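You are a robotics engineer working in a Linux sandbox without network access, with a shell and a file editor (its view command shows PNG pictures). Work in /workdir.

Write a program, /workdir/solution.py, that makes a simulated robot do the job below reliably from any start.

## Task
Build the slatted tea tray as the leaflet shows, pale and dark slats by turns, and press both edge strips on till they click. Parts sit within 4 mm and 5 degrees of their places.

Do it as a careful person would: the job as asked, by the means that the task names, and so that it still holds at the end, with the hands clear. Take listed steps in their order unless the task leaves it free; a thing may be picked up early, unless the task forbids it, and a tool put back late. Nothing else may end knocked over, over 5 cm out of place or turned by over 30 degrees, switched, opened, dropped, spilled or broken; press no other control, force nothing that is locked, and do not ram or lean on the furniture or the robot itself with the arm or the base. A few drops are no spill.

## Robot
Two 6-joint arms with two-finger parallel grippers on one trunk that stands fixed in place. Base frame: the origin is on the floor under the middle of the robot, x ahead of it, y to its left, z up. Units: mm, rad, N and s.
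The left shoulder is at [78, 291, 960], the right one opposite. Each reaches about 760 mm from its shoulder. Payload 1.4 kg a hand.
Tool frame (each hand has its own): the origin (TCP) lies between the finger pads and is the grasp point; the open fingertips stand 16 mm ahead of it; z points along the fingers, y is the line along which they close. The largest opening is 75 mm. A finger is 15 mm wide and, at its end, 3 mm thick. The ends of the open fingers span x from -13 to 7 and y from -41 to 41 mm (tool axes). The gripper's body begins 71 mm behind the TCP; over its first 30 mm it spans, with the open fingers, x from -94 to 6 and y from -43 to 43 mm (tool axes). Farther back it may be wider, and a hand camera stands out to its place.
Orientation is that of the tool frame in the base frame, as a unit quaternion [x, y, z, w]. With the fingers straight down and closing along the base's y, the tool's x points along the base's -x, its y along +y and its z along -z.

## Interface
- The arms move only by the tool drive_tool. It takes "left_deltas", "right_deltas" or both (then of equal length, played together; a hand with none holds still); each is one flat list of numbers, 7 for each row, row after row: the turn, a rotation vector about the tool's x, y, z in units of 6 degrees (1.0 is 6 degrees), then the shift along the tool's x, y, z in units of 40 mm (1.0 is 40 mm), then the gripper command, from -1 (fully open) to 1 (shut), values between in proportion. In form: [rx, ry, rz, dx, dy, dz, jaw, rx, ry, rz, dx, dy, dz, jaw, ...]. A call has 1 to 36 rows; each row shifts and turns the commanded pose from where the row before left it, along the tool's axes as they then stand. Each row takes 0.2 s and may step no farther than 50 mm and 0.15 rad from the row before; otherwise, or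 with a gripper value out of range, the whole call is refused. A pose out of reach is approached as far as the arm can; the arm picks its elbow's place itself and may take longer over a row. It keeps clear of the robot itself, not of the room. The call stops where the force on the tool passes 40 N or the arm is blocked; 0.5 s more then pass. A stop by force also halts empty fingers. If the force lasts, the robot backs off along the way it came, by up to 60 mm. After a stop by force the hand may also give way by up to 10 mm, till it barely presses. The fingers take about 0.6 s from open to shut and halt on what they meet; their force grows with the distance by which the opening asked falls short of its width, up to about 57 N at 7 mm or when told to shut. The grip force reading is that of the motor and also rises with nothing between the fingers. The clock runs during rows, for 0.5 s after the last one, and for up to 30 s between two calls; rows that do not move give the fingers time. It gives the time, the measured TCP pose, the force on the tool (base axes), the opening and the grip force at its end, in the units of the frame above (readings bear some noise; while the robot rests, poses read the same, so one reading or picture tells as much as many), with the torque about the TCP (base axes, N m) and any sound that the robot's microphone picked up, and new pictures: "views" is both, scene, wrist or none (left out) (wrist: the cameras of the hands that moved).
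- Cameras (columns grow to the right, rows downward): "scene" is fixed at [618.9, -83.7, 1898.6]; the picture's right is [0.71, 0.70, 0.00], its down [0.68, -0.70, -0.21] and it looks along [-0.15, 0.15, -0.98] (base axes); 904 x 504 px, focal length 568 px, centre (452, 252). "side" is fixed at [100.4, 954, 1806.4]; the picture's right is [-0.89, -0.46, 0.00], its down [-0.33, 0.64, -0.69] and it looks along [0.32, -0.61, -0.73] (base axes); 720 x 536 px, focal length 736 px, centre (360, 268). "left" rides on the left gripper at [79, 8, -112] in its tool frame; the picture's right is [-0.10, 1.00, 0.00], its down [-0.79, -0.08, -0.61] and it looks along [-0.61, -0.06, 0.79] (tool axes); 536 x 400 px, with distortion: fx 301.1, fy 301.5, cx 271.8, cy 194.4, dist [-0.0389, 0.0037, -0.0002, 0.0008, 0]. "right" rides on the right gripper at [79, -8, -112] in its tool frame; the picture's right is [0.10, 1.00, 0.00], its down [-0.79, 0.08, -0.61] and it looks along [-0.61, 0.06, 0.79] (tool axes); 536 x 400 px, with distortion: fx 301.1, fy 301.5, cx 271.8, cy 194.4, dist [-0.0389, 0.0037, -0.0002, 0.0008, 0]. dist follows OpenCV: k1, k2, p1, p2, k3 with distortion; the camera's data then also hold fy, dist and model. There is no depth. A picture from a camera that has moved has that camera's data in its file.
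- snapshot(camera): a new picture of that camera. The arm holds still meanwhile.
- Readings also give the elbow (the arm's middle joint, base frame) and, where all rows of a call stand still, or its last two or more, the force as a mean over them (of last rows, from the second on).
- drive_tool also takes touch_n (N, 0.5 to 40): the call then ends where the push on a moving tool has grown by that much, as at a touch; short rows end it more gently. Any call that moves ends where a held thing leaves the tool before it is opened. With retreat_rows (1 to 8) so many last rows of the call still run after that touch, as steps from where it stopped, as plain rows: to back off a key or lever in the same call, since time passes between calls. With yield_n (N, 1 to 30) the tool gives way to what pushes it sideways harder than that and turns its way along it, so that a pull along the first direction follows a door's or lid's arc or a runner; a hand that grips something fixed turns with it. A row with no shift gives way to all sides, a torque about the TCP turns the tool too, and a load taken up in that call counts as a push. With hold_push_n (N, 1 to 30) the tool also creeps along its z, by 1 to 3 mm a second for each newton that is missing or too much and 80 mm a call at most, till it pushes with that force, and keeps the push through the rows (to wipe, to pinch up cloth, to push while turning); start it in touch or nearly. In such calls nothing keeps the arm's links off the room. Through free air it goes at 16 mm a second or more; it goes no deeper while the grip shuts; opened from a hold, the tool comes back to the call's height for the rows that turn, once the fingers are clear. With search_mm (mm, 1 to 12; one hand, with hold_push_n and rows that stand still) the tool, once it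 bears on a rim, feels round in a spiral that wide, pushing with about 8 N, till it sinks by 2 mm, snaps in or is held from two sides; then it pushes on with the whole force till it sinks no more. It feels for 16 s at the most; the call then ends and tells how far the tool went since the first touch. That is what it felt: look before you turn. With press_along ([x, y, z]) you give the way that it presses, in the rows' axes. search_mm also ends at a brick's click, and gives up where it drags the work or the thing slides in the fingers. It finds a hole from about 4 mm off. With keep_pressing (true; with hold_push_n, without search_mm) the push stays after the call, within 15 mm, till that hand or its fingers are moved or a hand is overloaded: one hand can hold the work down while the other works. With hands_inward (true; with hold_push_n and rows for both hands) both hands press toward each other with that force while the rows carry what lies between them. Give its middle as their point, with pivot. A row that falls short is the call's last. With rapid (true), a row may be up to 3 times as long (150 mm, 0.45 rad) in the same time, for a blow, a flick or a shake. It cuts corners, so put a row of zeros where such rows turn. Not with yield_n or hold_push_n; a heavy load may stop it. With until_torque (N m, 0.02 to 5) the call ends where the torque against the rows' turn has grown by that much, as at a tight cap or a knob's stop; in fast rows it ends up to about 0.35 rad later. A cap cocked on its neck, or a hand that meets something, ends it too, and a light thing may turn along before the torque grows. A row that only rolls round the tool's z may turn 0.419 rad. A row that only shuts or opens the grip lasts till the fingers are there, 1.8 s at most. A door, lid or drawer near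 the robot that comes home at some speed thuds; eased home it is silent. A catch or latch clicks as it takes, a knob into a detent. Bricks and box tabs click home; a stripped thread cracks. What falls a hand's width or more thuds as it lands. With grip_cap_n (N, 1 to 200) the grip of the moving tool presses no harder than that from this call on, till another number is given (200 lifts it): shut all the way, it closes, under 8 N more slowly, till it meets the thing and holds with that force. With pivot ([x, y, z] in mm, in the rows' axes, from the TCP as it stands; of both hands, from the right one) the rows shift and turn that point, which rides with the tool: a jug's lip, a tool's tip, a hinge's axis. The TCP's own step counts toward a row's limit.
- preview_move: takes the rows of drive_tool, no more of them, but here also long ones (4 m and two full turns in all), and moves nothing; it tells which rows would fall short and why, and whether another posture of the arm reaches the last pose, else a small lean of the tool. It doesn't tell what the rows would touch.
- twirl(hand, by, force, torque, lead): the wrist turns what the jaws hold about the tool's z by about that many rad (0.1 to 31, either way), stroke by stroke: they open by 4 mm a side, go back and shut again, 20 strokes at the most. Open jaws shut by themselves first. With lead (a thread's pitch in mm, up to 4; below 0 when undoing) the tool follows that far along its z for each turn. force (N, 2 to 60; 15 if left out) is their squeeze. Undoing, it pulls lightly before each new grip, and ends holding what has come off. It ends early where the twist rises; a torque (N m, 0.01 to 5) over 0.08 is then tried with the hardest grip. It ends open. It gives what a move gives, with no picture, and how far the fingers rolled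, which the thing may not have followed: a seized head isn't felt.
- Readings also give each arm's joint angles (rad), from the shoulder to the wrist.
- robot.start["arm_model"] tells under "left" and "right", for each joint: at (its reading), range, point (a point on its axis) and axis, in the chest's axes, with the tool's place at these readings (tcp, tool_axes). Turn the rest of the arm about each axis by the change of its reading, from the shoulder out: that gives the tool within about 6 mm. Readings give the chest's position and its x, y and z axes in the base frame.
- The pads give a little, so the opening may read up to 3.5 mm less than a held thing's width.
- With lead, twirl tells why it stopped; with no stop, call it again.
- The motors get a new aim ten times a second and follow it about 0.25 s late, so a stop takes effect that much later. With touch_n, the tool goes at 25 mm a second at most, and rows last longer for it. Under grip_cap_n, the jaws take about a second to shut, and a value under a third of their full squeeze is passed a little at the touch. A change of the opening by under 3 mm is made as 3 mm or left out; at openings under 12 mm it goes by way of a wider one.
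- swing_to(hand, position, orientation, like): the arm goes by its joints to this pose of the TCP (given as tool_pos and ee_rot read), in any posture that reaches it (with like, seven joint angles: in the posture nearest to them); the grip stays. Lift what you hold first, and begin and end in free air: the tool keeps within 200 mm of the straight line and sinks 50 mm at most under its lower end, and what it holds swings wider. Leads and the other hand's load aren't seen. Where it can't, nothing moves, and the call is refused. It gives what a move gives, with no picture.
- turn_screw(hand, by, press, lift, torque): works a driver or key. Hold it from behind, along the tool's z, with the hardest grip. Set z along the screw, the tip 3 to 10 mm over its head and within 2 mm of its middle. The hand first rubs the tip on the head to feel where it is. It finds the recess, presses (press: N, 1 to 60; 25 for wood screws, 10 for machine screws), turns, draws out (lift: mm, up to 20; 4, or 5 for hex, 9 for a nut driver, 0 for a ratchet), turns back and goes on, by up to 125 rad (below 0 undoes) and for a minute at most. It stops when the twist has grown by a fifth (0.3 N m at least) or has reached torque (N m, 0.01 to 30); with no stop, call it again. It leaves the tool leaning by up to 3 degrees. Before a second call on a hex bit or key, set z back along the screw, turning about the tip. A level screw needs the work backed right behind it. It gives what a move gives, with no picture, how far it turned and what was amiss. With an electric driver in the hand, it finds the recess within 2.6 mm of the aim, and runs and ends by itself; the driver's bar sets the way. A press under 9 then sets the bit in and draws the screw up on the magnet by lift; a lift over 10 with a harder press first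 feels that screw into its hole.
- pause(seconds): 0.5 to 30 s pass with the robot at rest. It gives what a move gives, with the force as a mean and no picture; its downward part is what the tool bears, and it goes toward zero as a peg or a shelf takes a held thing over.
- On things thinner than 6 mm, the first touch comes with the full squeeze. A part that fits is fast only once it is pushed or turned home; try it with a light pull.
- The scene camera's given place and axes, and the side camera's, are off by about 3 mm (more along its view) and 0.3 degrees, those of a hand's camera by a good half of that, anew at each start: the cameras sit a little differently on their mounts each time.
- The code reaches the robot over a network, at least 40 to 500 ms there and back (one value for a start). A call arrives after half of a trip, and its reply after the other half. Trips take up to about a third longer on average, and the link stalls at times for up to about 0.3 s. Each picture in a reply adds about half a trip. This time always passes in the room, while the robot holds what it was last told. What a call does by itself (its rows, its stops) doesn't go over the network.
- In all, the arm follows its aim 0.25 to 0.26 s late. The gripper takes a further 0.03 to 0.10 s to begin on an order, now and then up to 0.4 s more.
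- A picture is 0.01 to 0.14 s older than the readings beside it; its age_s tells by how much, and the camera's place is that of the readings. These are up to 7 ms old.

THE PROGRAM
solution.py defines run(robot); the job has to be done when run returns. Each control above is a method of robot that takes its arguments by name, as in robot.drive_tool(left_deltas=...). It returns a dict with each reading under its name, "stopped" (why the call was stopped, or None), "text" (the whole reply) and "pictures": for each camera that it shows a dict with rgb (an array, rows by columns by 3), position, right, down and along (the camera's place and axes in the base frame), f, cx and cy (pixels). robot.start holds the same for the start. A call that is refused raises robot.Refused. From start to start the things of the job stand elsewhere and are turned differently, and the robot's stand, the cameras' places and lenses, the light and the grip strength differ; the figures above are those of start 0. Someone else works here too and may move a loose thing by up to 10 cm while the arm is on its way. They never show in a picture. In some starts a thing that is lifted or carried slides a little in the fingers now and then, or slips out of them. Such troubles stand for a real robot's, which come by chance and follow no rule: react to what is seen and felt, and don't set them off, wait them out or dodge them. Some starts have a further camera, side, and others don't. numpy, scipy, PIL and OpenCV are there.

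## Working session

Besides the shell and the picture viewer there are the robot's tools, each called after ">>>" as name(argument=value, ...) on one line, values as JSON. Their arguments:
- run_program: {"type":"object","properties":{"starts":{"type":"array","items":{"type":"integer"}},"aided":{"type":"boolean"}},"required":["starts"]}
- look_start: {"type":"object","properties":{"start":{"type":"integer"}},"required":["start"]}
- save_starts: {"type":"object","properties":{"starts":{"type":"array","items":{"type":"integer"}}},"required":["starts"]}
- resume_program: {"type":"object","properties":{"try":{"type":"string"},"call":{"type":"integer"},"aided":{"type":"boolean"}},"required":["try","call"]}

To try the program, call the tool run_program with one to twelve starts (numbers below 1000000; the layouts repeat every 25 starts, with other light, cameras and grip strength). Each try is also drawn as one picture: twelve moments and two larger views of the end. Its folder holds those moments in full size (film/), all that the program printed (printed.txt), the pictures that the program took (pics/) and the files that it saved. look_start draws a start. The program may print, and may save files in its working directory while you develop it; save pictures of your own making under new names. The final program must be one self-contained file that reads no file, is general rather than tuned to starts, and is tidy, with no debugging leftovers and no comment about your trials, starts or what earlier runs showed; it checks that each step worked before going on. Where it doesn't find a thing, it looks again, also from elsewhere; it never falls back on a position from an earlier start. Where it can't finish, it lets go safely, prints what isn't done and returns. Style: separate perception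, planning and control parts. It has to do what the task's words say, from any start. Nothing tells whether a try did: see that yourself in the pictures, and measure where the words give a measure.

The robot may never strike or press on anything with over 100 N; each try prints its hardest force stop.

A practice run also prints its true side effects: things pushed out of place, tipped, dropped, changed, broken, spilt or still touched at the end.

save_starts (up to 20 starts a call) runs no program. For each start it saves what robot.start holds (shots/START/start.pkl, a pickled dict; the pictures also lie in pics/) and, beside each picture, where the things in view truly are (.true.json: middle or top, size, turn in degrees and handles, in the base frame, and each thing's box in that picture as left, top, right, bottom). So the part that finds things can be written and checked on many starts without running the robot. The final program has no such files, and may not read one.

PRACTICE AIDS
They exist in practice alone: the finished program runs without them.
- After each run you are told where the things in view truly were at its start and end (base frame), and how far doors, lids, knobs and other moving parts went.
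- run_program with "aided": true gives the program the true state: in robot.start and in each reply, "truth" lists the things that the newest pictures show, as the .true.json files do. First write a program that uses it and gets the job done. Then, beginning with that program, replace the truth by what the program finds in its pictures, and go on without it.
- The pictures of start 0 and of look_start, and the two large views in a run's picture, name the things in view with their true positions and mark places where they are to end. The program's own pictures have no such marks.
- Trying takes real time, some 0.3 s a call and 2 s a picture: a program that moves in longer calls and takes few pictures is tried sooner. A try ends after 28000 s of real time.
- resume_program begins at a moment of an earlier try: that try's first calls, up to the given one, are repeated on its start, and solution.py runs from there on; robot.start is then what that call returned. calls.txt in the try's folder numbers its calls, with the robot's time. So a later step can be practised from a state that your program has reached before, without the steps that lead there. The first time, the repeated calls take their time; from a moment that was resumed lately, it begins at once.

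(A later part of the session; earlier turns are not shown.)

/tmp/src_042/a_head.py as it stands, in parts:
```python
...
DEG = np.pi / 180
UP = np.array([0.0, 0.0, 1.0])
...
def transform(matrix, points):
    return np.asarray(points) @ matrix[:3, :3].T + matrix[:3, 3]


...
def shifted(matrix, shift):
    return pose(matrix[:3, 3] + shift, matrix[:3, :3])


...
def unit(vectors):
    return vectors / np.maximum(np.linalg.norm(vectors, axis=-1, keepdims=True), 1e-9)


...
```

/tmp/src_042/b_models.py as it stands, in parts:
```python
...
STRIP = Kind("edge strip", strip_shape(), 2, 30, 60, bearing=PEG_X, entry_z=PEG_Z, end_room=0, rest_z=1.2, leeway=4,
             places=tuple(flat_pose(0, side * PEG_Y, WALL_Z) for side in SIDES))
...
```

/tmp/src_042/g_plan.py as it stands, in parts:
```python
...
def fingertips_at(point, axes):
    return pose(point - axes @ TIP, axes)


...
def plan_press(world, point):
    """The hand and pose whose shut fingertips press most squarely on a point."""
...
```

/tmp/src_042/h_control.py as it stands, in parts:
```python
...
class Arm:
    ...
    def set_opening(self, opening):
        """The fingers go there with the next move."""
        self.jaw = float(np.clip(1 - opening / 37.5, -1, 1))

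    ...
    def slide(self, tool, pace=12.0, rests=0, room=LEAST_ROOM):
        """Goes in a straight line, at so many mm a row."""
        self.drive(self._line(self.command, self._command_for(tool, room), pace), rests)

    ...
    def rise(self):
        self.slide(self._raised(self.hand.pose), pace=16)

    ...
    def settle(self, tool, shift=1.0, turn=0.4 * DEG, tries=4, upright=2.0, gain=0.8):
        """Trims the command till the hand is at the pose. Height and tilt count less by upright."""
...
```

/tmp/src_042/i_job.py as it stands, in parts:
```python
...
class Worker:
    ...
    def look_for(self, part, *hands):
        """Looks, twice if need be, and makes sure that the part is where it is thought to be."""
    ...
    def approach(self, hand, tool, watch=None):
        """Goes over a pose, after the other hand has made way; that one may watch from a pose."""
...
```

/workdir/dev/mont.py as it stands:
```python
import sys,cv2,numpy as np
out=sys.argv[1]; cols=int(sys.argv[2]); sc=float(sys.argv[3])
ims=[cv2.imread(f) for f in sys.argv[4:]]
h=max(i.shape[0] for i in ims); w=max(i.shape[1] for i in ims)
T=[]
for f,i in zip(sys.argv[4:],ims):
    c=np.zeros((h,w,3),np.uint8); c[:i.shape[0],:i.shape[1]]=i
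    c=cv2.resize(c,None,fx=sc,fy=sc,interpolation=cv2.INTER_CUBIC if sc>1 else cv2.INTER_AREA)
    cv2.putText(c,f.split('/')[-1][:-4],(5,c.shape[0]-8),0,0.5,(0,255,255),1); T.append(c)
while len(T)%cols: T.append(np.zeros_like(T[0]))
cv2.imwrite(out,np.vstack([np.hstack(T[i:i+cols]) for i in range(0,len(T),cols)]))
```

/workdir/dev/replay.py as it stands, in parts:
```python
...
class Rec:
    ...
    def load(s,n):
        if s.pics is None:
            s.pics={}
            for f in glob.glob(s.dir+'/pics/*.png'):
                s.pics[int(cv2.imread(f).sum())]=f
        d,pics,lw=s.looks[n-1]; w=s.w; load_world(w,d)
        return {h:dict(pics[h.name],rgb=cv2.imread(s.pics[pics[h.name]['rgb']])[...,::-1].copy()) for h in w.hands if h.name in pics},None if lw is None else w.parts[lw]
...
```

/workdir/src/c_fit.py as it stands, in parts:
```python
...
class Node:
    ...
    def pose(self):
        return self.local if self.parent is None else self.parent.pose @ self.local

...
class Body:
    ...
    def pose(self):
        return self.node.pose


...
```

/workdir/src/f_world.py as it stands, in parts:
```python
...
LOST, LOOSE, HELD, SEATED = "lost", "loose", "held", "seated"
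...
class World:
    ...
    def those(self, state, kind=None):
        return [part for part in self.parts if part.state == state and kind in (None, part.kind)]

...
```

```bash
cd /workdir && grep -n "STRIP = " -B2 -A6 src/b_models.py; sed -n '72,90p' src/b_models.py; sed -n '556,579p' runs/044_start133/trace.txt | sed 's/  */ /g; s/\[ /[/g; s/ \]/]/g' | sed -E 's/ e \[[^]]*\] \[[^]]*\]//'| cut -c1-190; grep -c HEARD runs/044_start133/trace.txt; for r in runs/044_start1{25,27,32,34,35,36,37,39,42,45}; do grep -B5 "HEARD.*snap" $r/trace.txt | sed 's/  */ /g; s/\[ /[/g; s/ \]/]/g' | sed -E 's/.* [lr] \[[^ ]* [^ ]* ([^]]*)\].* F \[[^ ]* [^ ]* ([^]]*)\].*/\1@\2/' | cut -c1-12 | tr '\n' ' '; echo; done
```

```text
104-PALE_SLAT = slat_kind("pale slat", PALE, (-3, -1, 1, 3))
105-DARK_SLAT = slat_kind("dark slat", DARK, (-2, 0, 2))
106:STRIP = Kind("edge strip", strip_shape(), 2, 30, 60, bearing=PEG_X, entry_z=PEG_Z, end_room=0, rest_z=1.2, leeway=4,
107-             places=tuple(flat_pose(0, side * PEG_Y, WALL_Z) for side in SIDES))
108-KINDS = (FRAME, PAN, STRIP, BEARER, PALE_SLAT, DARK_SLAT)
109-LEAFLET_ORDER = (PAN, BEARER, PALE_SLAT, DARK_SLAT, STRIP)
110-
111-
112-# ======================================================================================
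    shape: Shape
    count: int
    grip_width: float = 0.0
    grip_range: float = 0.0     # how far from the middle it may be held
    tips_z: float = 0.5         # of the fingertips over its underside
    most_pitch: float = 30 * DEG
    bearing: float = 0.0        # from its middle to the two points that have to find their way in
    entry_z: float = WALL_Z     # of its underside in the frame, where these may catch
    end_room: float = 2.4       # how far it may be shifted lengthwise to let one end in first
    rest_z: float = 0.0         # over its place, where it lies when let go
    leeway: float = 3.7         # how much higher it may seem, and still be in
    places: tuple = ()

    @property
    def size(self):
        return self.shape.high - self.shape.low

    @property
    def material(self):
1122.9 #561 . l [352.3 30.5 837.5] F [2.2 -1.6 -1.6] o29.2 [0.4 -3.2 16. 0.3 -4.6 24.3]
1124.0 #562 . l [352.9 31.1 837.4] F [-0.9 0.4 -0.3] o29.2 [-0.2 -2.6 15.9 -0.3 -4. 24.2]
1125.1 #563 . l [355.5 31.2 837.2] F [-4.8 3.3 -0.1] o29.2 [-0.1 -0.6 15.2 -0.3 -0.5 24.5]
1125.1 #566 LOOK 101 ok l[-1. -1. 0.1][0. 0. 0.2] r[-0.4 -0.2 0.][0. 0. -0.] grip[0. 0. 0.1][-0.2 0.1 -0.] off[2. 0. 15.8 1.9 -1.3 24.5] M78 fr87 ed78 be63 da71
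1125.1 #566 _work_in 
1130.0 #567 . l [358.6 29.2 828.] F [-0.6 -0.9 5.6] o29.2 [2.5 2.2 5.4 2.3 2.2 16.1]
1131.1 #568 . l [358.6 29.1 827.7] F [-6.6 7.5 6.5] o29.2 [2.4 2. 6.4 2.2 2.2 14.5]
1131.1 #568 follow 
1135.2 #569 . l [358.1 28.4 828.1] F [0. 0. 6.7] o29.2 [3. 2.2 7.3 2.9 1.2 14.4]
1137.1 #570 . l [354.5 35.6 832.9] F [0.2 0. -1.7] o29.2 [-4.3 -2.1 12.6 -4.4 -2. 18.5]
1139.1 #571 . l [357. 33.3 828.2] F [0.1 -0.7 6.4] o29.2 [-1.8 0.5 6.4 -2. 0.8 15.4]
1139.1 #571 follow 
1143.2 #572 . l [356.6 32.9 828.] F [1. 0.1 5.8] o29.2 [-1.3 0.4 6. -1.5 0.1 15.6]
1145.0 #573 . l [355.9 34.6 833.8] F [2.2 -2.2 -1.9] o29.2 [-3.2 -0.7 13. -3.3 -0.5 20.]
1147.0 #574 . l [357. 31.7 828.1] F [1.9 -0.3 8.2] o29.2 [-0.1 0.9 6.1 -0.3 0.3 15.6]
1147.0 #574 follow 
1151.2 #575 . l [357.8 32. 827.7] F [-1.4 0.6 4.4] o29.2 [-0.3 1.3 5.2 -0.5 1.5 15.9]
1152.2 #576 . l [356.9 31.2 827.8] F [-5.3 7.9 6.] o29.2 [0.1 0.9 7.6 -0. 0.2 13.4]
1152.2 #576 follow 
1156.3 #577 . l [357.6 31.8 828.] F [0.1 0.9 8.] o29.2 [-0.7 1.1 8.9 -0.7 1.4 12.4]
1158.2 #578 . l [355.2 33.7 834.7] F [3.3 -2.3 -1.7] o29.2 [-2.5 -1.7 14.6 -2.6 -1. 20.3]
1160.3 #579 . l [355.3 31.9 820.] F [-1.5 0.6 -0.1] o29.2 [-0.4 -1.7 -2. -0.5 -0.8 7.5]
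1161.8 #580 . l [355.6 32.3 824.9] F [1.2 -0.3 -1.4] o29.2 [-0.4 -1.2 0.8 -0.8 -0.8 14.6]
1163.5 #581 . l [355.2 30.7 819.5] F [-2.4 3.9 2.4] o29.2 [0.5 -1.4 -0.5 0.5 -1.6 4.9]
0
837.@0.2 836.8@-0.9 829.1@12. 828.4@15.4 828.2@18.4 826.7@21.7 -- 827.2@16.7 826.7@18.1 826.2@19.9 825.7@20.9 825.1@22.1 824.1@25.3 
 892.1 #564  839.9@0.6 829.6@11.2 829.3@14.1 828.8@17.1 827.6@18.4 -- 828.7@16.2 828.7@18.4 828.4@19.2 828.1@20.2 827.8@21.7 826.9@24. 
828.8@12.6 828.6@14.5 828.3@16.4 828.3@19.1 828.@20.8 826.9@22.3 -- 828.5@13.3 828.3@16.5 828.1@19.4 827.8@20.7 827.4@22.1 826.5@22.7 
838.3@0.2 829.7@9.8 829.1@12.2 828.5@15.3 828.1@17.9 826.8@20.1 -- 828.8@15.2 828.1@15.8 827.8@19. 827.6@20. 827.4@21.2 825.8@23.1 
828.6@10.8 828.3@13.5 827.6@15. 827.3@17.3 826.8@21.4 825.6@22.7 -- 826.8@14.9 826.@17.9 825.3@20.7 825.@20.5 824.5@22.5 823.1@23.7 
840.5@1.3 829.@10.8 828.4@13.4 828.3@15.5 827.6@19.5 826.2@20.9 -- 827.9@15.8 827.3@17.3 827.3@17.7 826.9@20.6 826.3@22.1 824.6@23.4 
829.6@8.8 829.2@11.4 829.1@13.5 828.5@16.7 828.2@19.2 827.3@22.2 -- 829.1@18.8 829.@17.6 828.6@19. 828.4@20.6 828.2@22.9 827.4@25.1 
829.4@12.6 829.4@12.5 829.3@13. 829.2@16.1 828.8@17.5 828.@21.3 -- 825.3@16.4 824.9@19.6 824.4@21. 823.9@22.8 823.6@23. 822.3@26.5 
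828.5@12.7 828.1@13.4 827.9@16.2 827.8@17.7 827.5@19.3 826.5@20. -- 827.6@14.8 827.4@15.6 826.8@18.3 826.5@19.7 825.8@21.6 824.5@23.4 
838.1@0.3 829.@9.7 828.2@13.4 827.8@15.8 827.3@19. 826.4@21.6 -- 828.3@14.4 827.9@17.3 827.3@19.8 827.@20.3 826.7@22.5 825.3@23.4 
```

```bash
cd /workdir && python3 dev/mont.py /tmp/m3.png 1 1.0 runs/044_start133/look102.jpg runs/044_start133/look103.jpg runs/044_start133/look106.jpg
```

```text
(no output)
```

View /tmp/m3.png

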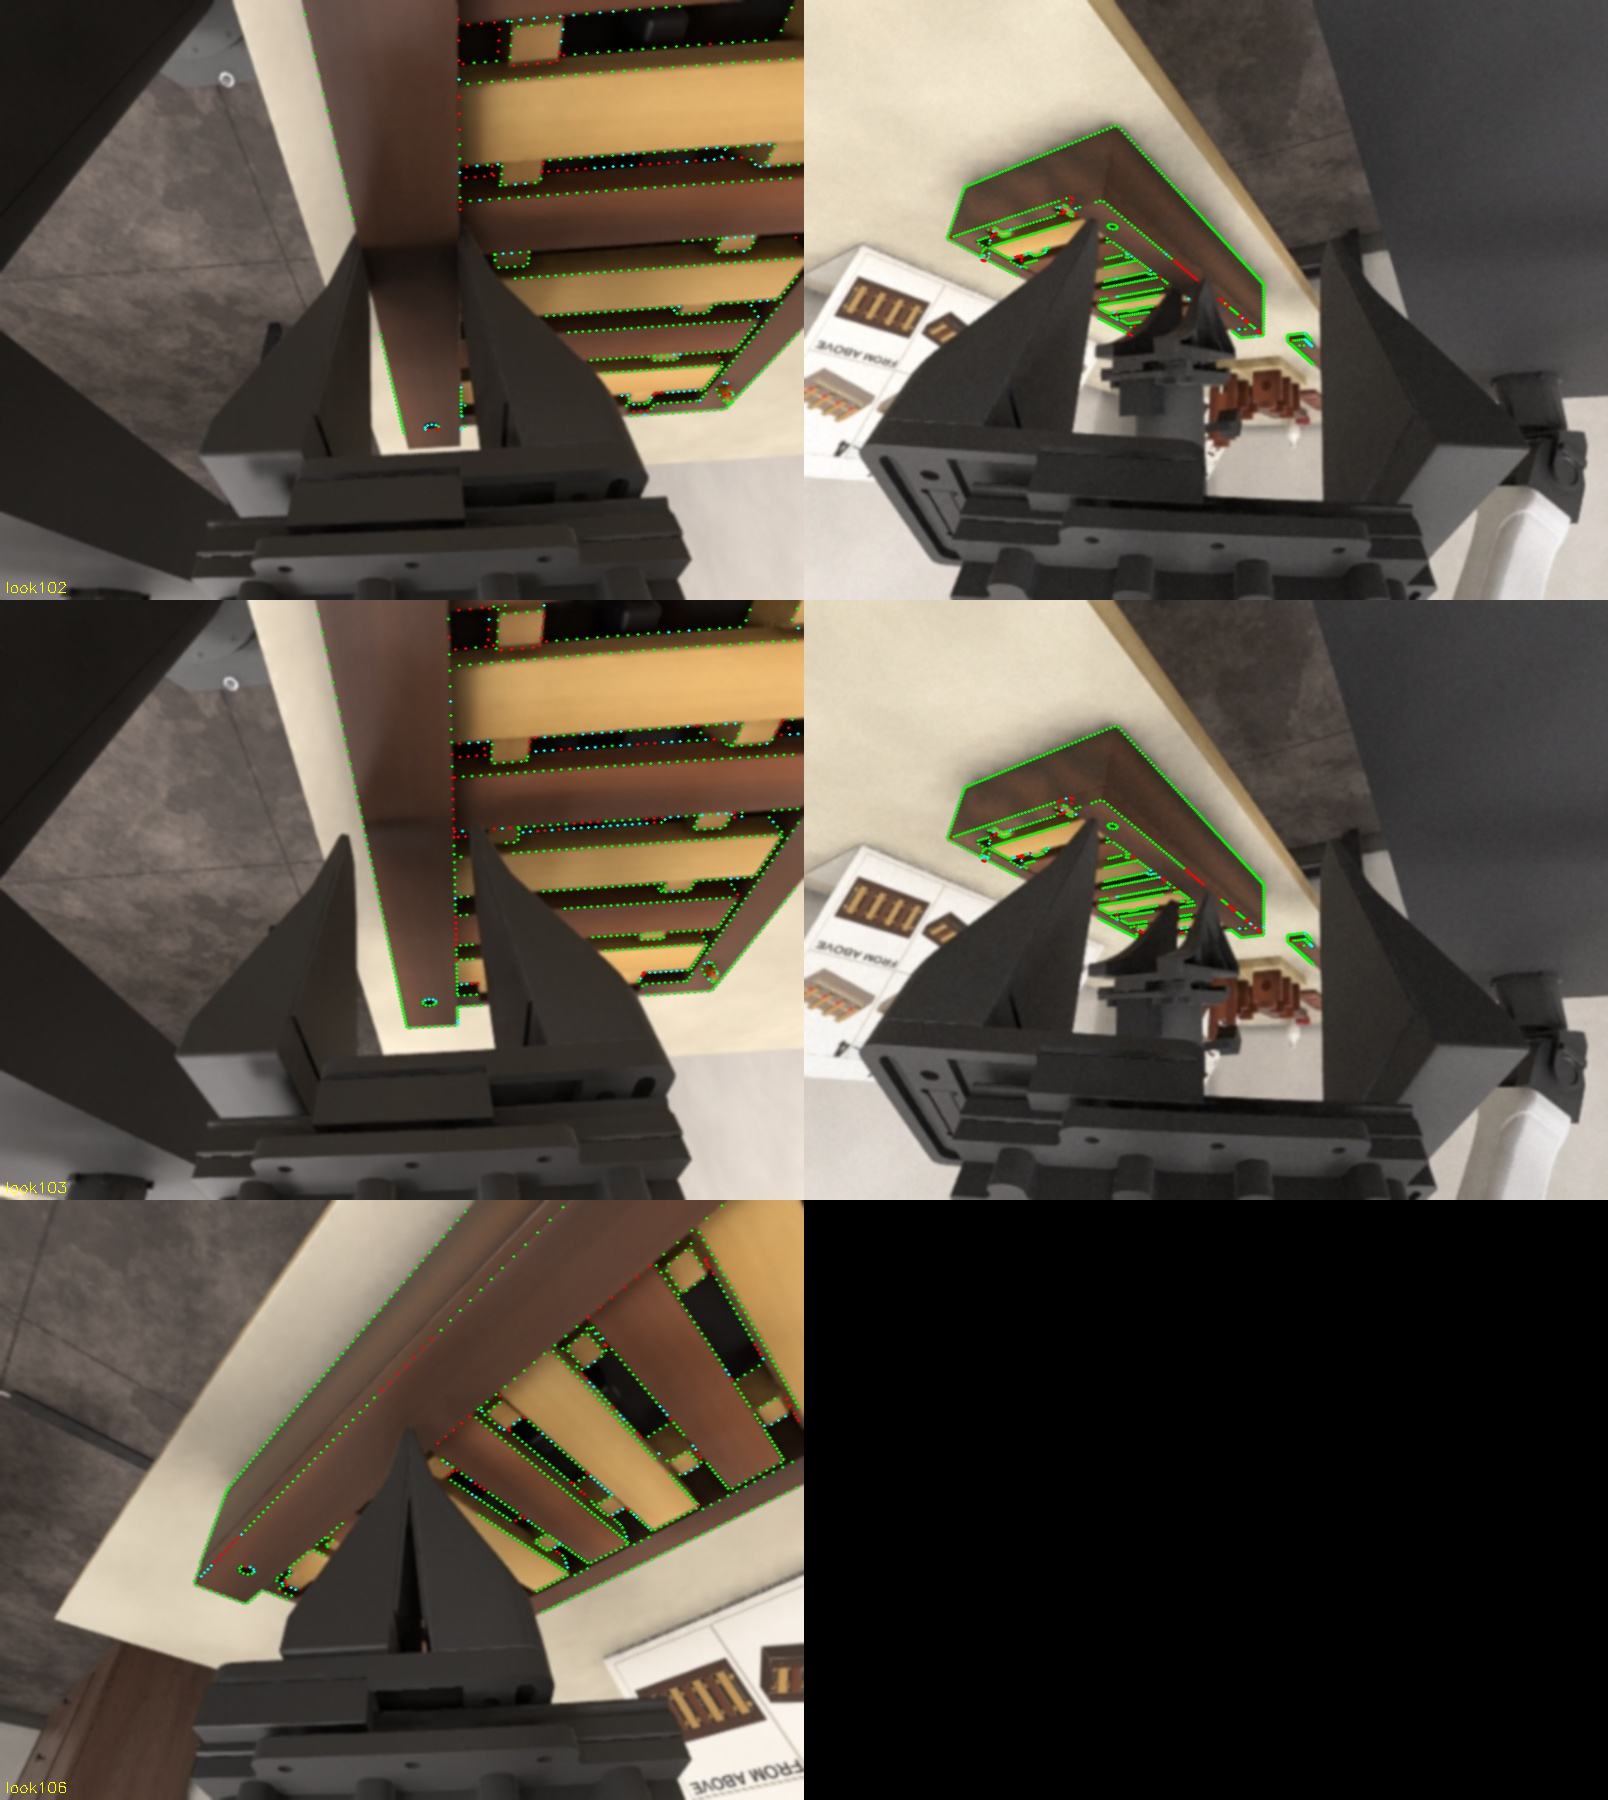

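```bash
cd /workdir && cat > solution.py <<'EOF'
def run(robot):
    def show(r):
        print(' | '.join(l for l in r['text'].split('\n') if not l.startswith(('right_', 'chest', 'left_joint', 'left_elbow', 'left_ee', 'left_ft')))[:420], '| heard=', r.get('heard'))
    show(robot.start)
    show(robot.snapshot(camera='left'))
    show(robot.pause(seconds=1))
    for _ in range(5):
        show(robot.drive_tool(left_deltas=[0, 0, 0, 0, 0, -0.1, 1] * 2, views='none'))
EOF
```

```text
(no output)
```

>>> resume_program(try="044_start133", call=579)

```text
start 133: the program ran to its end; ended at 1170 s after 7 calls; force stops 0; side effects: tt strip0 is still touched; picture: runs/045_start133/film.png
truly, at the start (base frame, mm): tea tray frame middle [564.0, 32.0, 775.0], turned -102.0 degrees; drip pan middle [549.0, 410.0, 751.0], turned -2.0 degrees; notched bearer middle [465.0, 301.0, 750.0], turned -6.0 degrees; notched bearer middle [484.0, 233.0, 750.0], turned -2.0 degrees; pale slat middle [337.0, -197.0, 746.0], turned -91.0 degrees; dark slat middle [563.0, -244.0, 746.0], turned -89.0 degrees; pale slat middle [404.0, -196.0, 746.0], turned -95.0 degrees; dark slat middle [611.0, -239.0, 746.0], turned -88.0 degrees; pale slat middle [455.0, -242.0, 746.0], turned -92.0 degrees; dark slat middle [712.0, -255.0, 746.0], turned 13.0 degrees; pale slat middle [502.0, -221.0, 746.0], turned -91.0 degrees; edge strip middle [360.0, 44.0, 746.0], turned -90.0 degrees; edge strip middle [411.0, 45.0, 746.0], turned -90.0 degrees
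truly, at the end (base frame, mm): tea tray frame middle [425.0, 36.0, 775.0], turned -89.0 degrees; drip pan middle [427.0, 37.0, 763.0], turned -89.0 degrees; notched bearer middle [385.0, 35.0, 786.0], turned -89.0 degrees; notched bearer middle [466.0, 36.0, 786.0], turned -89.0 degrees; pale slat middle [425.0, -1.0, 794.0], turned -179.0 degrees; dark slat middle [425.0, -39.0, 794.0], turned 0.0 degrees; pale slat middle [425.0, -75.0, 794.0], turned -179.0 degrees; dark slat middle [425.0, 36.0, 794.0], turned 0.0 degrees; pale slat middle [423.0, 147.0, 794.0], turned -179.0 degrees; dark slat middle [423.0, 110.0, 794.0], turned 1.0 degrees; pale slat middle [423.0, 72.0, 794.0], turned -180.0 degrees; edge strip middle [347.0, 45.0, 840.0], turned -89.0 degrees; edge strip middle [351.0, 541.0, 746.0], turned 91.0 degrees
t: 1160.3 | left_tool_pos: [345.9, 43.2, 820.2] | left_wrist_force: [-1.1, 1.2, 1.2] | left_opening: 29.2 | left_gripper_force: 50.2 | left joints allow a turn about the tool's z of: [1.222, -2.793] | heard= None
taken | heard= None
t: 1162.8 | left_tool_pos: [345.9, 43.2, 820.2] | left_wrist_force: [-0.7, -0.5, 0.3] | left_mean force: [-0.95, -0.33, 0.61] | left_opening: 29.2 | left_gripper_force: 50.2 | heard= None
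t: 1164.2 | left_tool_pos: [345.9, 43.4, 821.2] | left_wrist_force: [0.1, -2.2, -2.0] | left_opening: 29.2 | left_gripper_force: 49.9 | left joints allow a turn about the tool's z of: [1.222, -2.967] | heard= None
t: 1165.4 | left_tool_pos: [345.4, 44.6, 829.2] | left_wrist_force: [-1.2, 0.1, -1.6] | left_opening: 29.2 | left_gripper_force: 50.1 | left joints allow a turn about the tool's z of: [1.222, -2.967] | heard= None
t: 1166.7 | left_tool_pos: [343.4, 49.3, 836.7] | left_wrist_force: [-0.6, -1.3, -1.6] | left_opening: 29.2 | left_gripper_force: 50.1 | left joints allow a turn about the tool's z of: [1.222, -2.967] | heard= None
t: 1168.0 | left_tool_pos: [343.9, 51.9, 844.4] | left_wrist_force: [-2.5, 1.4, -2.2] | left_opening: 29.2 | left_gripper_force: 50.1 | left joints allow a turn about the tool's z of: [1.222, -2.967] | heard= None
t: 1169.4 | left_tool_pos: [344.4, 53.3, 852.0] | left_wrist_force: [-4.3, 2.2, -1.8] | left_opening: 29.2 | left_gripper_force: 50.2 | left joints allow a turn about the tool's z of: [1.222, -2.967] | heard= None
```

```bash
cd /workdir && cat > solution.py <<'EOF'
def run(robot):
    def show(r):
        print(' | '.join(l for l in r['text'].split('\n') if not l.startswith(('right_', 'chest', 'left_joint', 'left joints', 'left_elbow', 'left_ee', 'left_ft')))[:420], '| heard=', r.get('heard'))
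    show(robot.start)
    for _ in range(5):
        show(robot.drive_tool(left_deltas=[0, 0, 0, 0, 0, -0.1, 1] * 2, views='none'))
EOF
sed -n '578,606p' runs/044_start133/calls.txt | tr '\n' ';'
```

```text
578 1158.2 s drive_tool;579 1160.3 s drive_tool;580 1161.8 s drive_tool;581 1163.5 s drive_tool;582 1165.0 s drive_tool;583 1165.4 s snapshot;584 1166.0 s snapshot;585 1166.6 s snapshot;586 1168.8 s drive_tool;587 1170.5 s drive_tool;588 1172.0 s drive_tool;589 1172.4 s snapshot;590 1173.0 s snapshot;591 1173.6 s snapshot;592 1178.6 s drive_tool;593 1179.0 s snapshot;594 1180.8 s drive_tool;595 1183.3 s drive_tool;596 1184.8 s drive_tool;597 1186.2 s drive_tool;598 1187.8 s drive_tool;599 1189.2 s drive_tool;600 1190.8 s drive_tool;601 1192.2 s drive_tool;602 1193.7 s drive_tool;603 1195.2 s drive_tool;604 1196.7 s drive_tool;605 1199.8 s drive_tool;606 1200.9 s drive_tool;
```

>>> resume_program(try="044_start133", call=586)

```text
start 133: the program ran to its end; ended at 1175 s after 5 calls; force stops 0; side effects: tt strip0 is still touched; picture: runs/046_start133/film.png
truly, at the start (base frame, mm): tea tray frame middle [564.0, 32.0, 775.0], turned -102.0 degrees; drip pan middle [549.0, 410.0, 751.0], turned -2.0 degrees; notched bearer middle [465.0, 301.0, 750.0], turned -6.0 degrees; notched bearer middle [484.0, 233.0, 750.0], turned -2.0 degrees; pale slat middle [337.0, -197.0, 746.0], turned -91.0 degrees; dark slat middle [563.0, -244.0, 746.0], turned -89.0 degrees; pale slat middle [404.0, -196.0, 746.0], turned -95.0 degrees; dark slat middle [611.0, -239.0, 746.0], turned -88.0 degrees; pale slat middle [455.0, -242.0, 746.0], turned -92.0 degrees; dark slat middle [712.0, -255.0, 746.0], turned 13.0 degrees; pale slat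 middle [502.0, -221.0, 746.0], turned -91.0 degrees; edge strip middle [360.0, 44.0, 746.0], turned -90.0 degrees; edge strip middle [411.0, 45.0, 746.0], turned -90.0 degrees
truly, at the end (base frame, mm): tea tray frame middle [425.0, 36.0, 775.0], turned -89.0 degrees; drip pan middle [427.0, 37.0, 763.0], turned -89.0 degrees; notched bearer middle [385.0, 35.0, 786.0], turned -89.0 degrees; notched bearer middle [466.0, 36.0, 786.0], turned -89.0 degrees; pale slat middle [425.0, -1.0, 794.0], turned -179.0 degrees; dark slat middle [425.0, -39.0, 794.0], turned 0.0 degrees; pale slat middle [425.0, -75.0, 794.0], turned -179.0 degrees; dark slat middle [425.0, 35.0, 794.0], turned 0.0 degrees; pale slat middle [423.0, 147.0, 794.0], turned -179.0 degrees; dark slat middle [423.0, 110.0, 794.0], turned 1.0 degrees; pale slat middle [423.0, 72.0, 794.0], turned -180.0 degrees; edge strip middle [348.0, 43.0, 831.0], turned -89.0 degrees; edge strip middle [351.0, 541.0, 746.0], turned 91.0 degrees
t: 1168.8 | left_tool_pos: [345.9, 42.0, 819.9] | left_wrist_force: [-2.7, 4.1, 2.2] | left_opening: 29.2 | left_gripper_force: 50.2 | heard= None
t: 1170.1 | left_tool_pos: [346.2, 42.5, 820.7] | left_wrist_force: [-2.0, 1.3, -1.1] | left_opening: 29.2 | left_gripper_force: 50.0 | heard= None
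t: 1171.4 | left_tool_pos: [346.6, 43.1, 822.4] | left_wrist_force: [-0.7, 0.0, -2.5] | left_opening: 29.2 | left_gripper_force: 50.2 | heard= None
t: 1172.7 | left_tool_pos: [345.7, 47.1, 831.9] | left_wrist_force: [-1.3, -1.3, -1.8] | left_opening: 29.2 | left_gripper_force: 49.5 | heard= None
t: 1174.0 | left_tool_pos: [345.3, 49.6, 839.9] | left_wrist_force: [-0.3, -0.7, -2.4] | left_opening: 29.2 | left_gripper_force: 49.9 | heard= None
t: 1175.3 | left_tool_pos: [344.6, 50.6, 846.7] | left_wrist_force: [-1.0, 0.1, -4.3] | left_opening: 29.2 | left_gripper_force: 49.8 | heard= None
```

```bash
cd /workdir && cat dev/mkres.py; sed -n '612,660p' runs/044_start133/trace.txt | grep -v LOOK | sed 's/  */ /g; s/\[ /[/g; s/ \]/]/g' | sed -E 's/ e \[[^]]*\] \[[^]]*\]//'| cut -c1-100 | head -48; grep -n "def plan_press" -A26 src/g_plan.py; grep -n "def strip_shape" -A14 src/b_models.py; grep -n "PEG_" src/b_models.py | head
```

```text
# mkres.py run look|end extra.py : builds a solution that resumes with the recorded state
import sys,glob,pickle,base64,zlib,subprocess
d=glob.glob('/workdir/runs/%s*'%sys.argv[1])[0]
start,looks,end=pickle.load(open(d+'/looks.pkl','rb'))
st=end if sys.argv[2]=='end' else looks[int(sys.argv[2])-1][0]
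start=dict(start); start['pictures']={k:dict(p,rgb=None) for k,p in start['pictures'].items()}
blob=base64.b64encode(zlib.compress(pickle.dumps((start,st)))).decode()
open('/tmp/res_head.py','w').write('''
import base64,zlib
def resumed(robot):
    start,st=pickle.loads(zlib.decompress(base64.b64decode("%s")))
    now=robot.start; robot=_Robot(robot); robot.start=start
    job=Job(robot); load_world(job.world,st)
    now=robot.pause(seconds=0.5)
    for h,a in job.worker.arms.items():
        h.note(h.reading_in(now)); a.command=h.reading; h.opening=now[h.name+'_opening']; a.set_opening(0 if h.load else h.opening)
    return job
def run(robot):
    job=resumed(robot)
    try: go(job)
    except Exception as e: _p(traceback.format_exc()); print('EXC',repr(e))
    pickle.dump((job.worker.robot.start,_T['looks'],dump_world(job.world)),open('looks.pkl','wb'))
'''%blob)
subprocess.run(['/workdir/dev/b','/tmp/res_head.py']+sys.argv[3:])
1222.7 #615 press_strip edge strip(356.9 29.4 800.8|-89.2)
1234.1 #617 . l [354.3 30.7 842.8] F [-0.8 0.4 0.6] o0.0 
1236.3 #619 . l [351.4 29.6 837.1] F [4.9 -3.1 -0.3] o0.0 
1238.8 #620 . l [351.1 30.3 827.9] F [2.8 -2.7 10.3] o0.0 
1240.3 #621 . l [350.6 30.2 827.6] F [3.1 -1.6 10.6] o0.0 
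1241.8 #622 . l [350.7 30.1 827.2] F [-0.8 1.8 14.8] o0.0 
1243.3 #623 . l [350.8 30.2 826.9] F [0.4 0.5 17.3] o0.0 
1244.8 #624 . l [350.8 30.1 826.7] F [1.1 -0.3 21.1] o0.0 
1246.2 #625 . l [351. 30.5 826.3] F [-0.2 0.2 23.7] o0.0 
1247.8 #626 . l [350.5 30.1 825.8] F [-1.9 1.7 26.7] o0.0 
1249.2 #627 . l [350.8 30.4 825.5] F [-2.3 2. 29.3] o0.0 
1250.7 #628 . l [349.8 30.9 823.1] F [-3. 2.9 30.4] o0.0 
1252.2 #629 . l [349.7 31.4 821.5] F [-3.6 4. 32.6] o0.0 
1255.3 #630 . l [350.6 30.9 844.8] F [-1.7 1.7 1.] o0.0 
1256.4 #631 . l [350.5 30. 844.] F [-5.1 5.9 -0.4] o0.0 
1256.4 #631 MISHAP the edge strip did not click
1256.4 #631 recover
1257.5 #632 . l [350.3 30.3 843.9] F [-1.5 0.6 -0.3] o0.0 
1258.6 #633 . l [350.3 30.2 843.9] F [-0.8 2. 0.1] o0.0 
1259.7 #634 . r [178.2 -516.7 992.2] F [-0.4 -1.6 -0.4] o75.2 
1260.8 #635 . r [178. -516.1 992.4] F [-0.8 -2. -0.3] o75.2 
1260.8 #635 survey
1270.0 #637 . l [176.1 517.7 989.9] F [0.7 -0.1 -0.1] o0.0 
1270.0 #639 SURVEY frame(432.1 30.2 740.3|90.6) seated seated edge strip(357.3 533.0 740.0|91.0) sea
1270.0 #639 press_strip edge strip(356.4 29.2 800.8|-89.3)
1281.4 #641 . l [353.1 31.9 843.5] F [-1.6 0.9 -0.3] o0.0 
1283.5 #643 . l [351. 28.6 839.4] F [1.9 -0.8 2.1] o0.0 
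1284.6 #644 . l [351.1 30.5 836.7] F [2.9 -3.2 0.6] o0.0 
1287.1 #645 . l [350. 30.5 827.8] F [3. -2.1 11.3] o0.0 
1288.6 #646 . l [349.7 30.4 827.5] F [1.6 -2.5 13.5] o0.0 
1290.1 #647 . l [349.7 30.7 827.1] F [1.9 -1.8 17.] o0.0 
1291.6 #648 . l [350. 31. 826.9] F [1. -0.8 18.8] o0.0 
1293.1 #649 . l [349.5 30.4 826.3] F [0.4 0.6 22.9] o0.0 
1294.6 #650 . l [350. 31.3 826.1] F [-1.1 0.3 25.4] o0.0 
1296.0 #651 . l [349.4 30.5 825.9] F [-1.1 1.8 25.9] o0.0 
1297.5 #652 . l [349.6 31.2 825.6] F [-2.8 1.5 29.1] o0.0 
1299.0 #653 . l [348.9 31.9 822.3] F [-2.5 2.7 31.3] o0.0 
1300.5 #654 . l [348.7 32. 821.7] F [-6. 4.6 33.2] o0.0 
1303.6 #655 . l [349.2 31.3 843.2] F [-1.5 1.1 -0.5] o0.0 
1304.7 #656 . l [348.8 31.6 842.6] F [-3. 2.5 -0.2] o0.0 
1304.7 #656 MISHAP the edge strip did not click
1305.8 #657 . l [347.6 31.5 843.8] F [-0.1 0.6 -1.6] o0.0 
1306.9 #658 . l [347.2 31.7 843.8] F [3. -1.1 -0.6] o0.0 
1316.3 #660 . l [176.5 517.9 990.9] F [1.1 1.2 0.6] o0.0 
398:def plan_press(world, point):
399-    """The hand and pose whose shut fingertips press most squarely on a point."""
400-    options = []
401-    for hand, yaw, pitch in itertools.product(world.hands, range(-60, 61, 30), range(8, 41, 4)):
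402-        heading = np.arctan2(*(point[:2] - hand.kinematics.base)[::-1])
403-        axes = hand_axes(heading, pitch * DEG) @ rotation((0, 0, yaw * DEG))
404-        tool = fingertips_at(point, axes)
405-        cost = shortfall(hand.room(tool), 25, 6) + (pitch / 20) ** 2 + (yaw / 90) ** 2
406-        options.append(Push(hand, tool, -UP, cost))
407-    return cheapest([option for option in options if option.cost < np.inf])
408-
409-
410-def park_pose(hand):
411-    return hand.kinematics.from_polar(hand.side * 62 * DEG, 250, 990, 0, 5 * DEG)
412-
413-
414-def watch_pose(hand, point, distance=275.0):
415-    """A pose from which the hand's camera looks at a point from the hand's own side."""
416-    bearing = -hand.side * 58 * DEG
417-    position = point[:2] - distance * np.array([np.cos(bearing), np.sin(bearing)])
418-    return pose(np.r_[position, TABLE_Z + 190], hand_axes(bearing, 28 * DEG))
419-
420-
421-def lookout_poses(world, hand):
422-    """Poses from which a hand's camera surveys its half of the table."""
423-    y = world.frame.pose[1, 3] if world.frame.state != LOST else 0.0
424-    lookouts = ((390, 130, 200, 30, 10), (420, 230, 150, 85, 15), (500, 270, 200, 0, 25))
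62:def strip_shape():
63-    holes = [Solid(np.vstack([ring(end * PEG_X, 0, z, 3.8, 10) for z in (-0.05, 12.05)]), HOLE) for end in SIDES]
64-    return Shape([box(both_ways(HALF_LENGTH), both_ways(15), (0, 12), WALNUT)] + holes, 4.0)
65-
66-
67-@dataclass(eq=False)
68-class Kind:
69-    """One sort of part: its shape, how it is held and where it goes in the frame."""
70-
71-    name: str
72-    shape: Shape
73-    count: int
74-    grip_width: float = 0.0
75-    grip_range: float = 0.0     # how far from the middle it may be held
76-    tips_z: float = 0.5         # of the fingertips over its underside
13:FEET_Z, FLOOR_Z, POCKET_Z, WALL_Z, PEG_Z = 3.2, 12.0, 35.5, 60.6, 70.2
16:PEG_X, PEG_Y = 120.0, 76.0
34:            rings = [ring(end * PEG_X, side * PEG_Y, z, radius, 8)
35:                     for z, radius in ((WALL_Z, 3.0), (WALL_Z + 6.5, 3.0), (PEG_Z, 1.5))]
63:    holes = [Solid(np.vstack([ring(end * PEG_X, 0, z, 3.8, 10) for z in (-0.05, 12.05)]), HOLE) for end in SIDES]
106:STRIP = Kind("edge strip", strip_shape(), 2, 30, 60, bearing=PEG_X, entry_z=PEG_Z, end_room=0, rest_z=1.2, leeway=4,
107:             places=tuple(flat_pose(0, side * PEG_Y, WALL_Z) for side in SIDES))
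```

```bash
cd /workdir && python3 dev/summ.py 044_start133 | cut -c1-170 | head -16; grep -n "SURVEY" runs/044_start133/trace.txt | head -5 | grep -o "^[0-9]*\|edge strip([^)]*)" | tr '\n' ' '; n=$(grep -n "slipped out" runs/044_start133/trace.txt | head -1 | cut -d: -f1); sed -n "$((n-4)),$((n+1))p" runs/044_start133/trace.txt | sed 's/  */ /g' | cut -c1-260
```

```text
== 044_start133
L1 survey | 72s c10 in0 w0 lk1-6 
L20 strip(417 38|-89) left off0 p15 ->(364 526|90) plNone | 47s c15 in0 w0 lk7-10  HIGH
L43 pull_frame (499 25|90) | 37s c12 in0 w0 lk11-12  HIGH
L59 pan(556 403|-1) left off0 p20 ->(520 33 752|-89) pl0 | 10s c2 in0 w0 lk13-15  FAILED14 FAILED15 !the drip pan is not where it was
L66 recover | 13s c5 in0 w0 lk  HIGH
L75 pan(555 402|-1) left off0 p20 ->(519 32 752|-88) pl0 | 82s c25 in1 w1 lk16-24  HIGH FAILED16 HIGH SLID [-2 1 -3] [3. 0 0.] 2s seat[0.4 1.2 -2.7 0.4 1.1 -0.4]
L116 strip(367 37 739|-89) left off0 p15 ->(544 346|0) plNone | 23s c7 in0 w0 lk25-26  !left arm: the edge strip slipped out
L129 recover | 18s c6 in0 w0 lk 
L138 strip(355 54|-81) left off0 p15 ->(544 346|0) plNone | 17s c2 in0 w0 lk27-29  !the edge strip is not where it was
L145 recover | 17s c5 in0 w0 lk 
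L153 strip(346 25|-80) left off0 p15 ->(544 346|0) plNone | 46s c16 in0 w0 lk30-33 
L176 pull_frame (419 31|90) | 27s c11 in0 w0 lk34-35 
L190 bearer(490 226|-2) left off0 p10 ->(472 30 775|-89) pl0 | 66s c23 in1 w2 lk36-41 
L225 bearer(471 294|-5) left off0 p10 ->(392 29 775|-89) pl1 | 76s c29 in1 w3 lk42-47 
L267 pale slat(411 -204|84) right off0 p10 ->(434 -81 788|0) pl0 | 50s c18 in1 w0 lk48-53 
4 edge strip(367.5 37.1 740.0|-89.9) edge strip(417.9 37.9 740.0|-89.9) 74 edge strip(367.2 37.3 740.0|-90.0) edge strip(356.9 532.6 740.0|91.2) 137 edge strip(355.9 54.3 740.0|-81.7) edge strip(356.9 532.6 740.0|91.2) 152 edge strip(346.9 25.4 740.0|-80.8) edge strip(356.9 532.6 740.0|91.2) 382 edge strip(543.4 350.8 739.9|0.5) edge strip(357.7 532.7 740.0|91.2)  279.3 #130 tool left [ 0. 0. -1.]
 280.4 #131 . l [366.1 42.3 756.2] e [-0.3 -0.8 4.3] [-0. -0.3 -0.1] F [-1.5 1.5 2.2] o48.4 
 282.1 #132 . l [366.5 42.3 756.5] e [-0.3 -0.5 4.3] [ 0.1 -0.1 -0.2] F [ 1.7 -0.6 2.1] o29.2 
 286.1 #133 TEXT t: 286.1 | left_tool_pos: [428.1, 118.3, 842.1] | left_joint angles: [0.44, 0.583, 0.0, 1.609, 0.75, 1.386, -0.56] | left joints allow a turn about the tool's z of: [1.396, -2.618] | stopped in row 14 (left hand): the held thing left the tool;
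 286.1 #133 MISHAP left arm: the edge strip slipped out
 286.1 #133 recover
```

```bash
cd /workdir/runs/044_start133 && python3 - <<'EOF'
import cv2,numpy as np,pickle,glob
start,looks,end=pickle.load(open('looks.pkl','rb'))
S={int(cv2.imread(f).sum()):f for f in glob.glob('pics/*_left.png')}
T=[]
for n in (7,8,25,26,30,31,98,99):
    f=S[looks[n-1][1]['left']['rgb']]; im=cv2.imread(f)[130:310,190:370]
    im=(255*(im/255.)**0.7).astype(np.uint8); im=cv2.resize(im,None,fx=2.4,fy=2.4,interpolation=cv2.INTER_CUBIC); cv2.putText(im,str(n),(5,20),0,0.7,(0,255,255),2); T.append(im)
cv2.imwrite('/tmp/m3.png',np.vstack([np.hstack(T[:4]),np.hstack(T[4:])]))
EOF
```

```text
(no output)
```

View /tmp/m3.png

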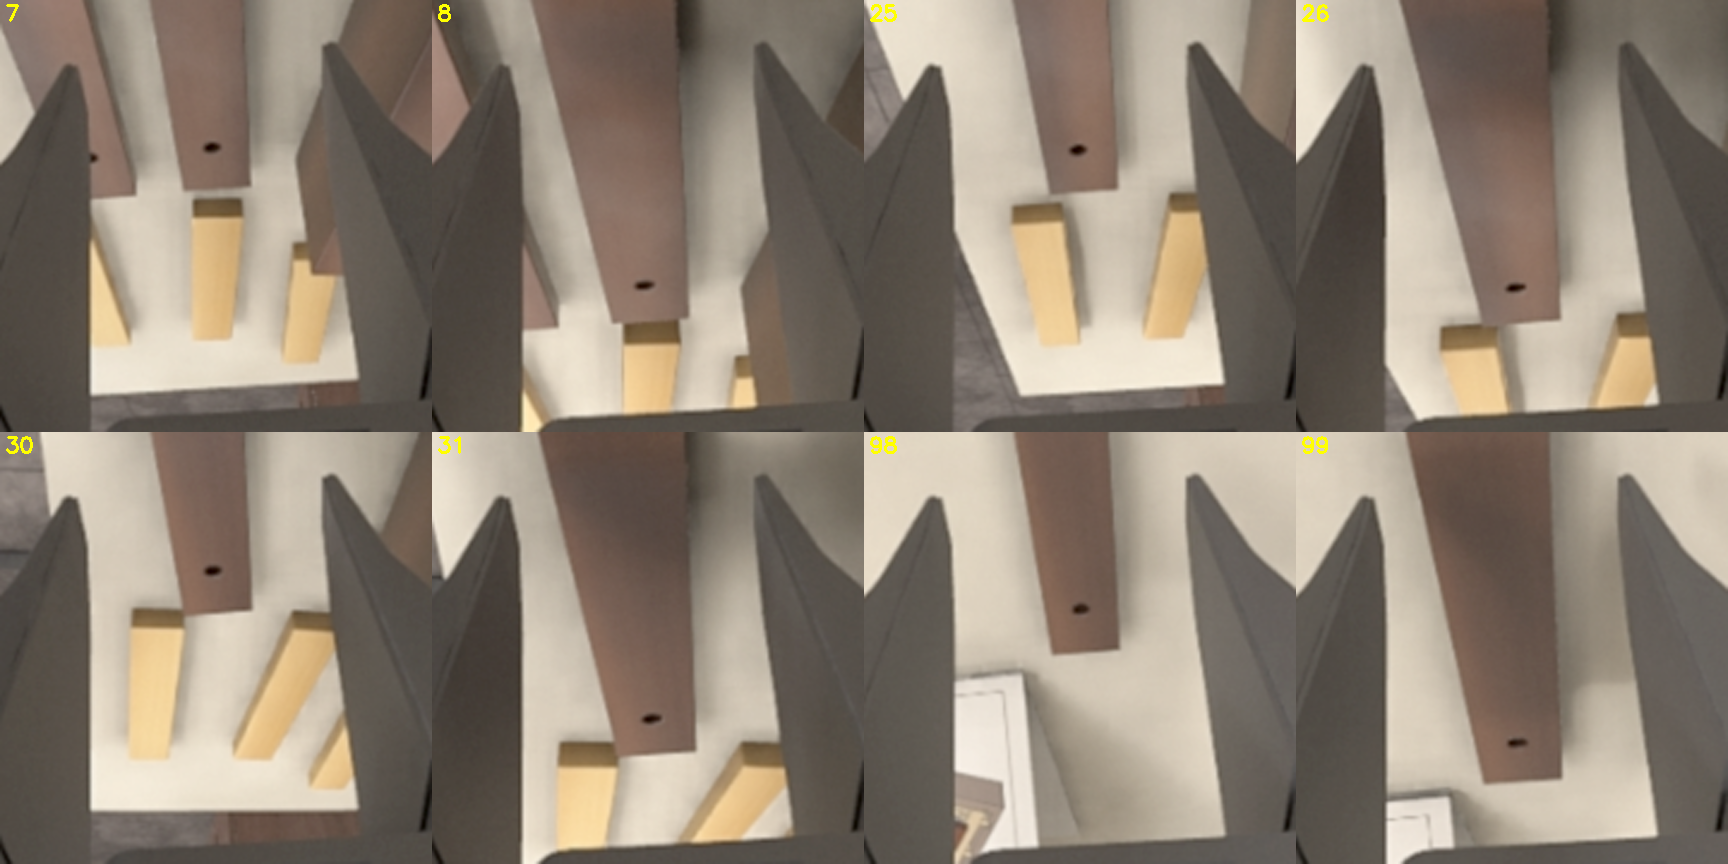

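```bash
cd /workdir && cat > /tmp/x1.py <<'EOF'
def go(job):
    w=job.worker; world=job.world
    r=w.robot.snapshot(camera='scene')
    for t in r.get('truth',[]):
        if 'strip' in str(t.get('name')): print(t)
    part=world.those(SEATED,STRIP)[0]
    for x in (110,-110,0):
        spot=np.array([x,0,12.])
        push=plan_press(world,transform(part.pose,spot)); hand=push.hand; arm=w.arms[hand]
        arm.set_opening(0); w.approach(hand,push.tool); w.look_for(world.frame,hand)
        tool=fingertips_at(transform(part.pose,spot),push.tool[:3,:3])
        arm.slide(shifted(tool,8*UP)); arm.settle(shifted(tool,8*UP),2.0,1.5*DEG)
        way=-UP-0.13*unit(np.r_[tool[:2,3]-hand.kinematics.base,0])
        out=[]
        for depth in range(18,140,10):
            arm.slide(shifted(tool,depth*way),pace=4); out.append('%.1f@%.0f%s'%(hand.pose[2,3],arm.force[2],arm.heard))
            if arm.force[2]>30: break
        print(x,out)
        arm.slide(shifted(tool,18*UP),pace=10); arm.rise()
EOF
python3 dev/mkres.py 044_start133 104 /tmp/x1.py
```

```text
2494 lines
```

>>> resume_program(try="044_start133", call=593, aided=true)

```text
start 133: the program ran to its end; ended at 1253 s after 40 calls; force stops 0; side effects: none; picture: runs/047_start133/film.png
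truly, at the start (base frame, mm): tea tray frame middle [564.0, 32.0, 775.0], turned -102.0 degrees; drip pan middle [549.0, 410.0, 751.0], turned -2.0 degrees; notched bearer middle [465.0, 301.0, 750.0], turned -6.0 degrees; notched bearer middle [484.0, 233.0, 750.0], turned -2.0 degrees; pale slat middle [337.0, -197.0, 746.0], turned -91.0 degrees; dark slat middle [563.0, -244.0, 746.0], turned -89.0 degrees; pale slat middle [404.0, -196.0, 746.0], turned -95.0 degrees; dark slat middle [611.0, -239.0, 746.0], turned -88.0 degrees; pale slat middle [455.0, -242.0, 746.0], turned -92.0 degrees; dark slat middle [712.0, -255.0, 746.0], turned 13.0 degrees; pale slat middle [502.0, -221.0, 746.0], turned -91.0 degrees; edge strip middle [360.0, 44.0, 746.0], turned -90.0 degrees; edge strip middle [411.0, 45.0, 746.0], turned -90.0 degrees
truly, at the end (base frame, mm): tea tray frame middle [425.0, 36.0, 775.0], turned -89.0 degrees; drip pan middle [427.0, 37.0, 763.0], turned -89.0 degrees; notched bearer middle [385.0, 35.0, 786.0], turned -89.0 degrees; notched bearer middle [466.0, 36.0, 786.0], turned -89.0 degrees; pale slat middle [425.0, -1.0, 794.0], turned -179.0 degrees; dark slat middle [425.0, -39.0, 794.0], turned 0.0 degrees; pale slat middle [425.0, -75.0, 794.0], turned -179.0 degrees; dark slat middle [425.0, 35.0, 794.0], turned 0.0 degrees; pale slat middle [423.0, 147.0, 794.0], turned -179.0 degrees; dark slat middle [423.0, 110.0, 794.0], turned 1.0 degrees; pale slat middle [423.0, 72.0, 794.0], turned -180.0 degrees; edge strip middle [350.0, 35.0, 807.0], turned -89.0 degrees; edge strip middle [351.0, 541.0, 746.0], turned 91.0 degrees
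{'name': 'edge strip', 'centre': [350.0, 35.0, 807.0], 'size': [300.0, 30.0, 12.0], 'yaw': -89.0, 'tilt': 180, 'foot_top_z': [801.0, 813.0]}
{'name': 'edge strip', 'centre': [351.0, 541.0, 746.0], 'size': [300.0, 30.0, 12.0], 'yaw': 91.0, 'tilt': 0, 'foot_top_z': [740.0, 752.0]}
110 ['828.1@9', '827.5@12', '827.0@15', '826.6@18', '826.2@20', '825.4@26', '824.9@27', '824.1@31']
-110 ['827.9@13', '827.6@20', '827.2@25', '825.0@31']
0 ['828.2@10', '827.5@15', '827.0@20', '826.5@23', '825.8@29', '821.8@32']
```

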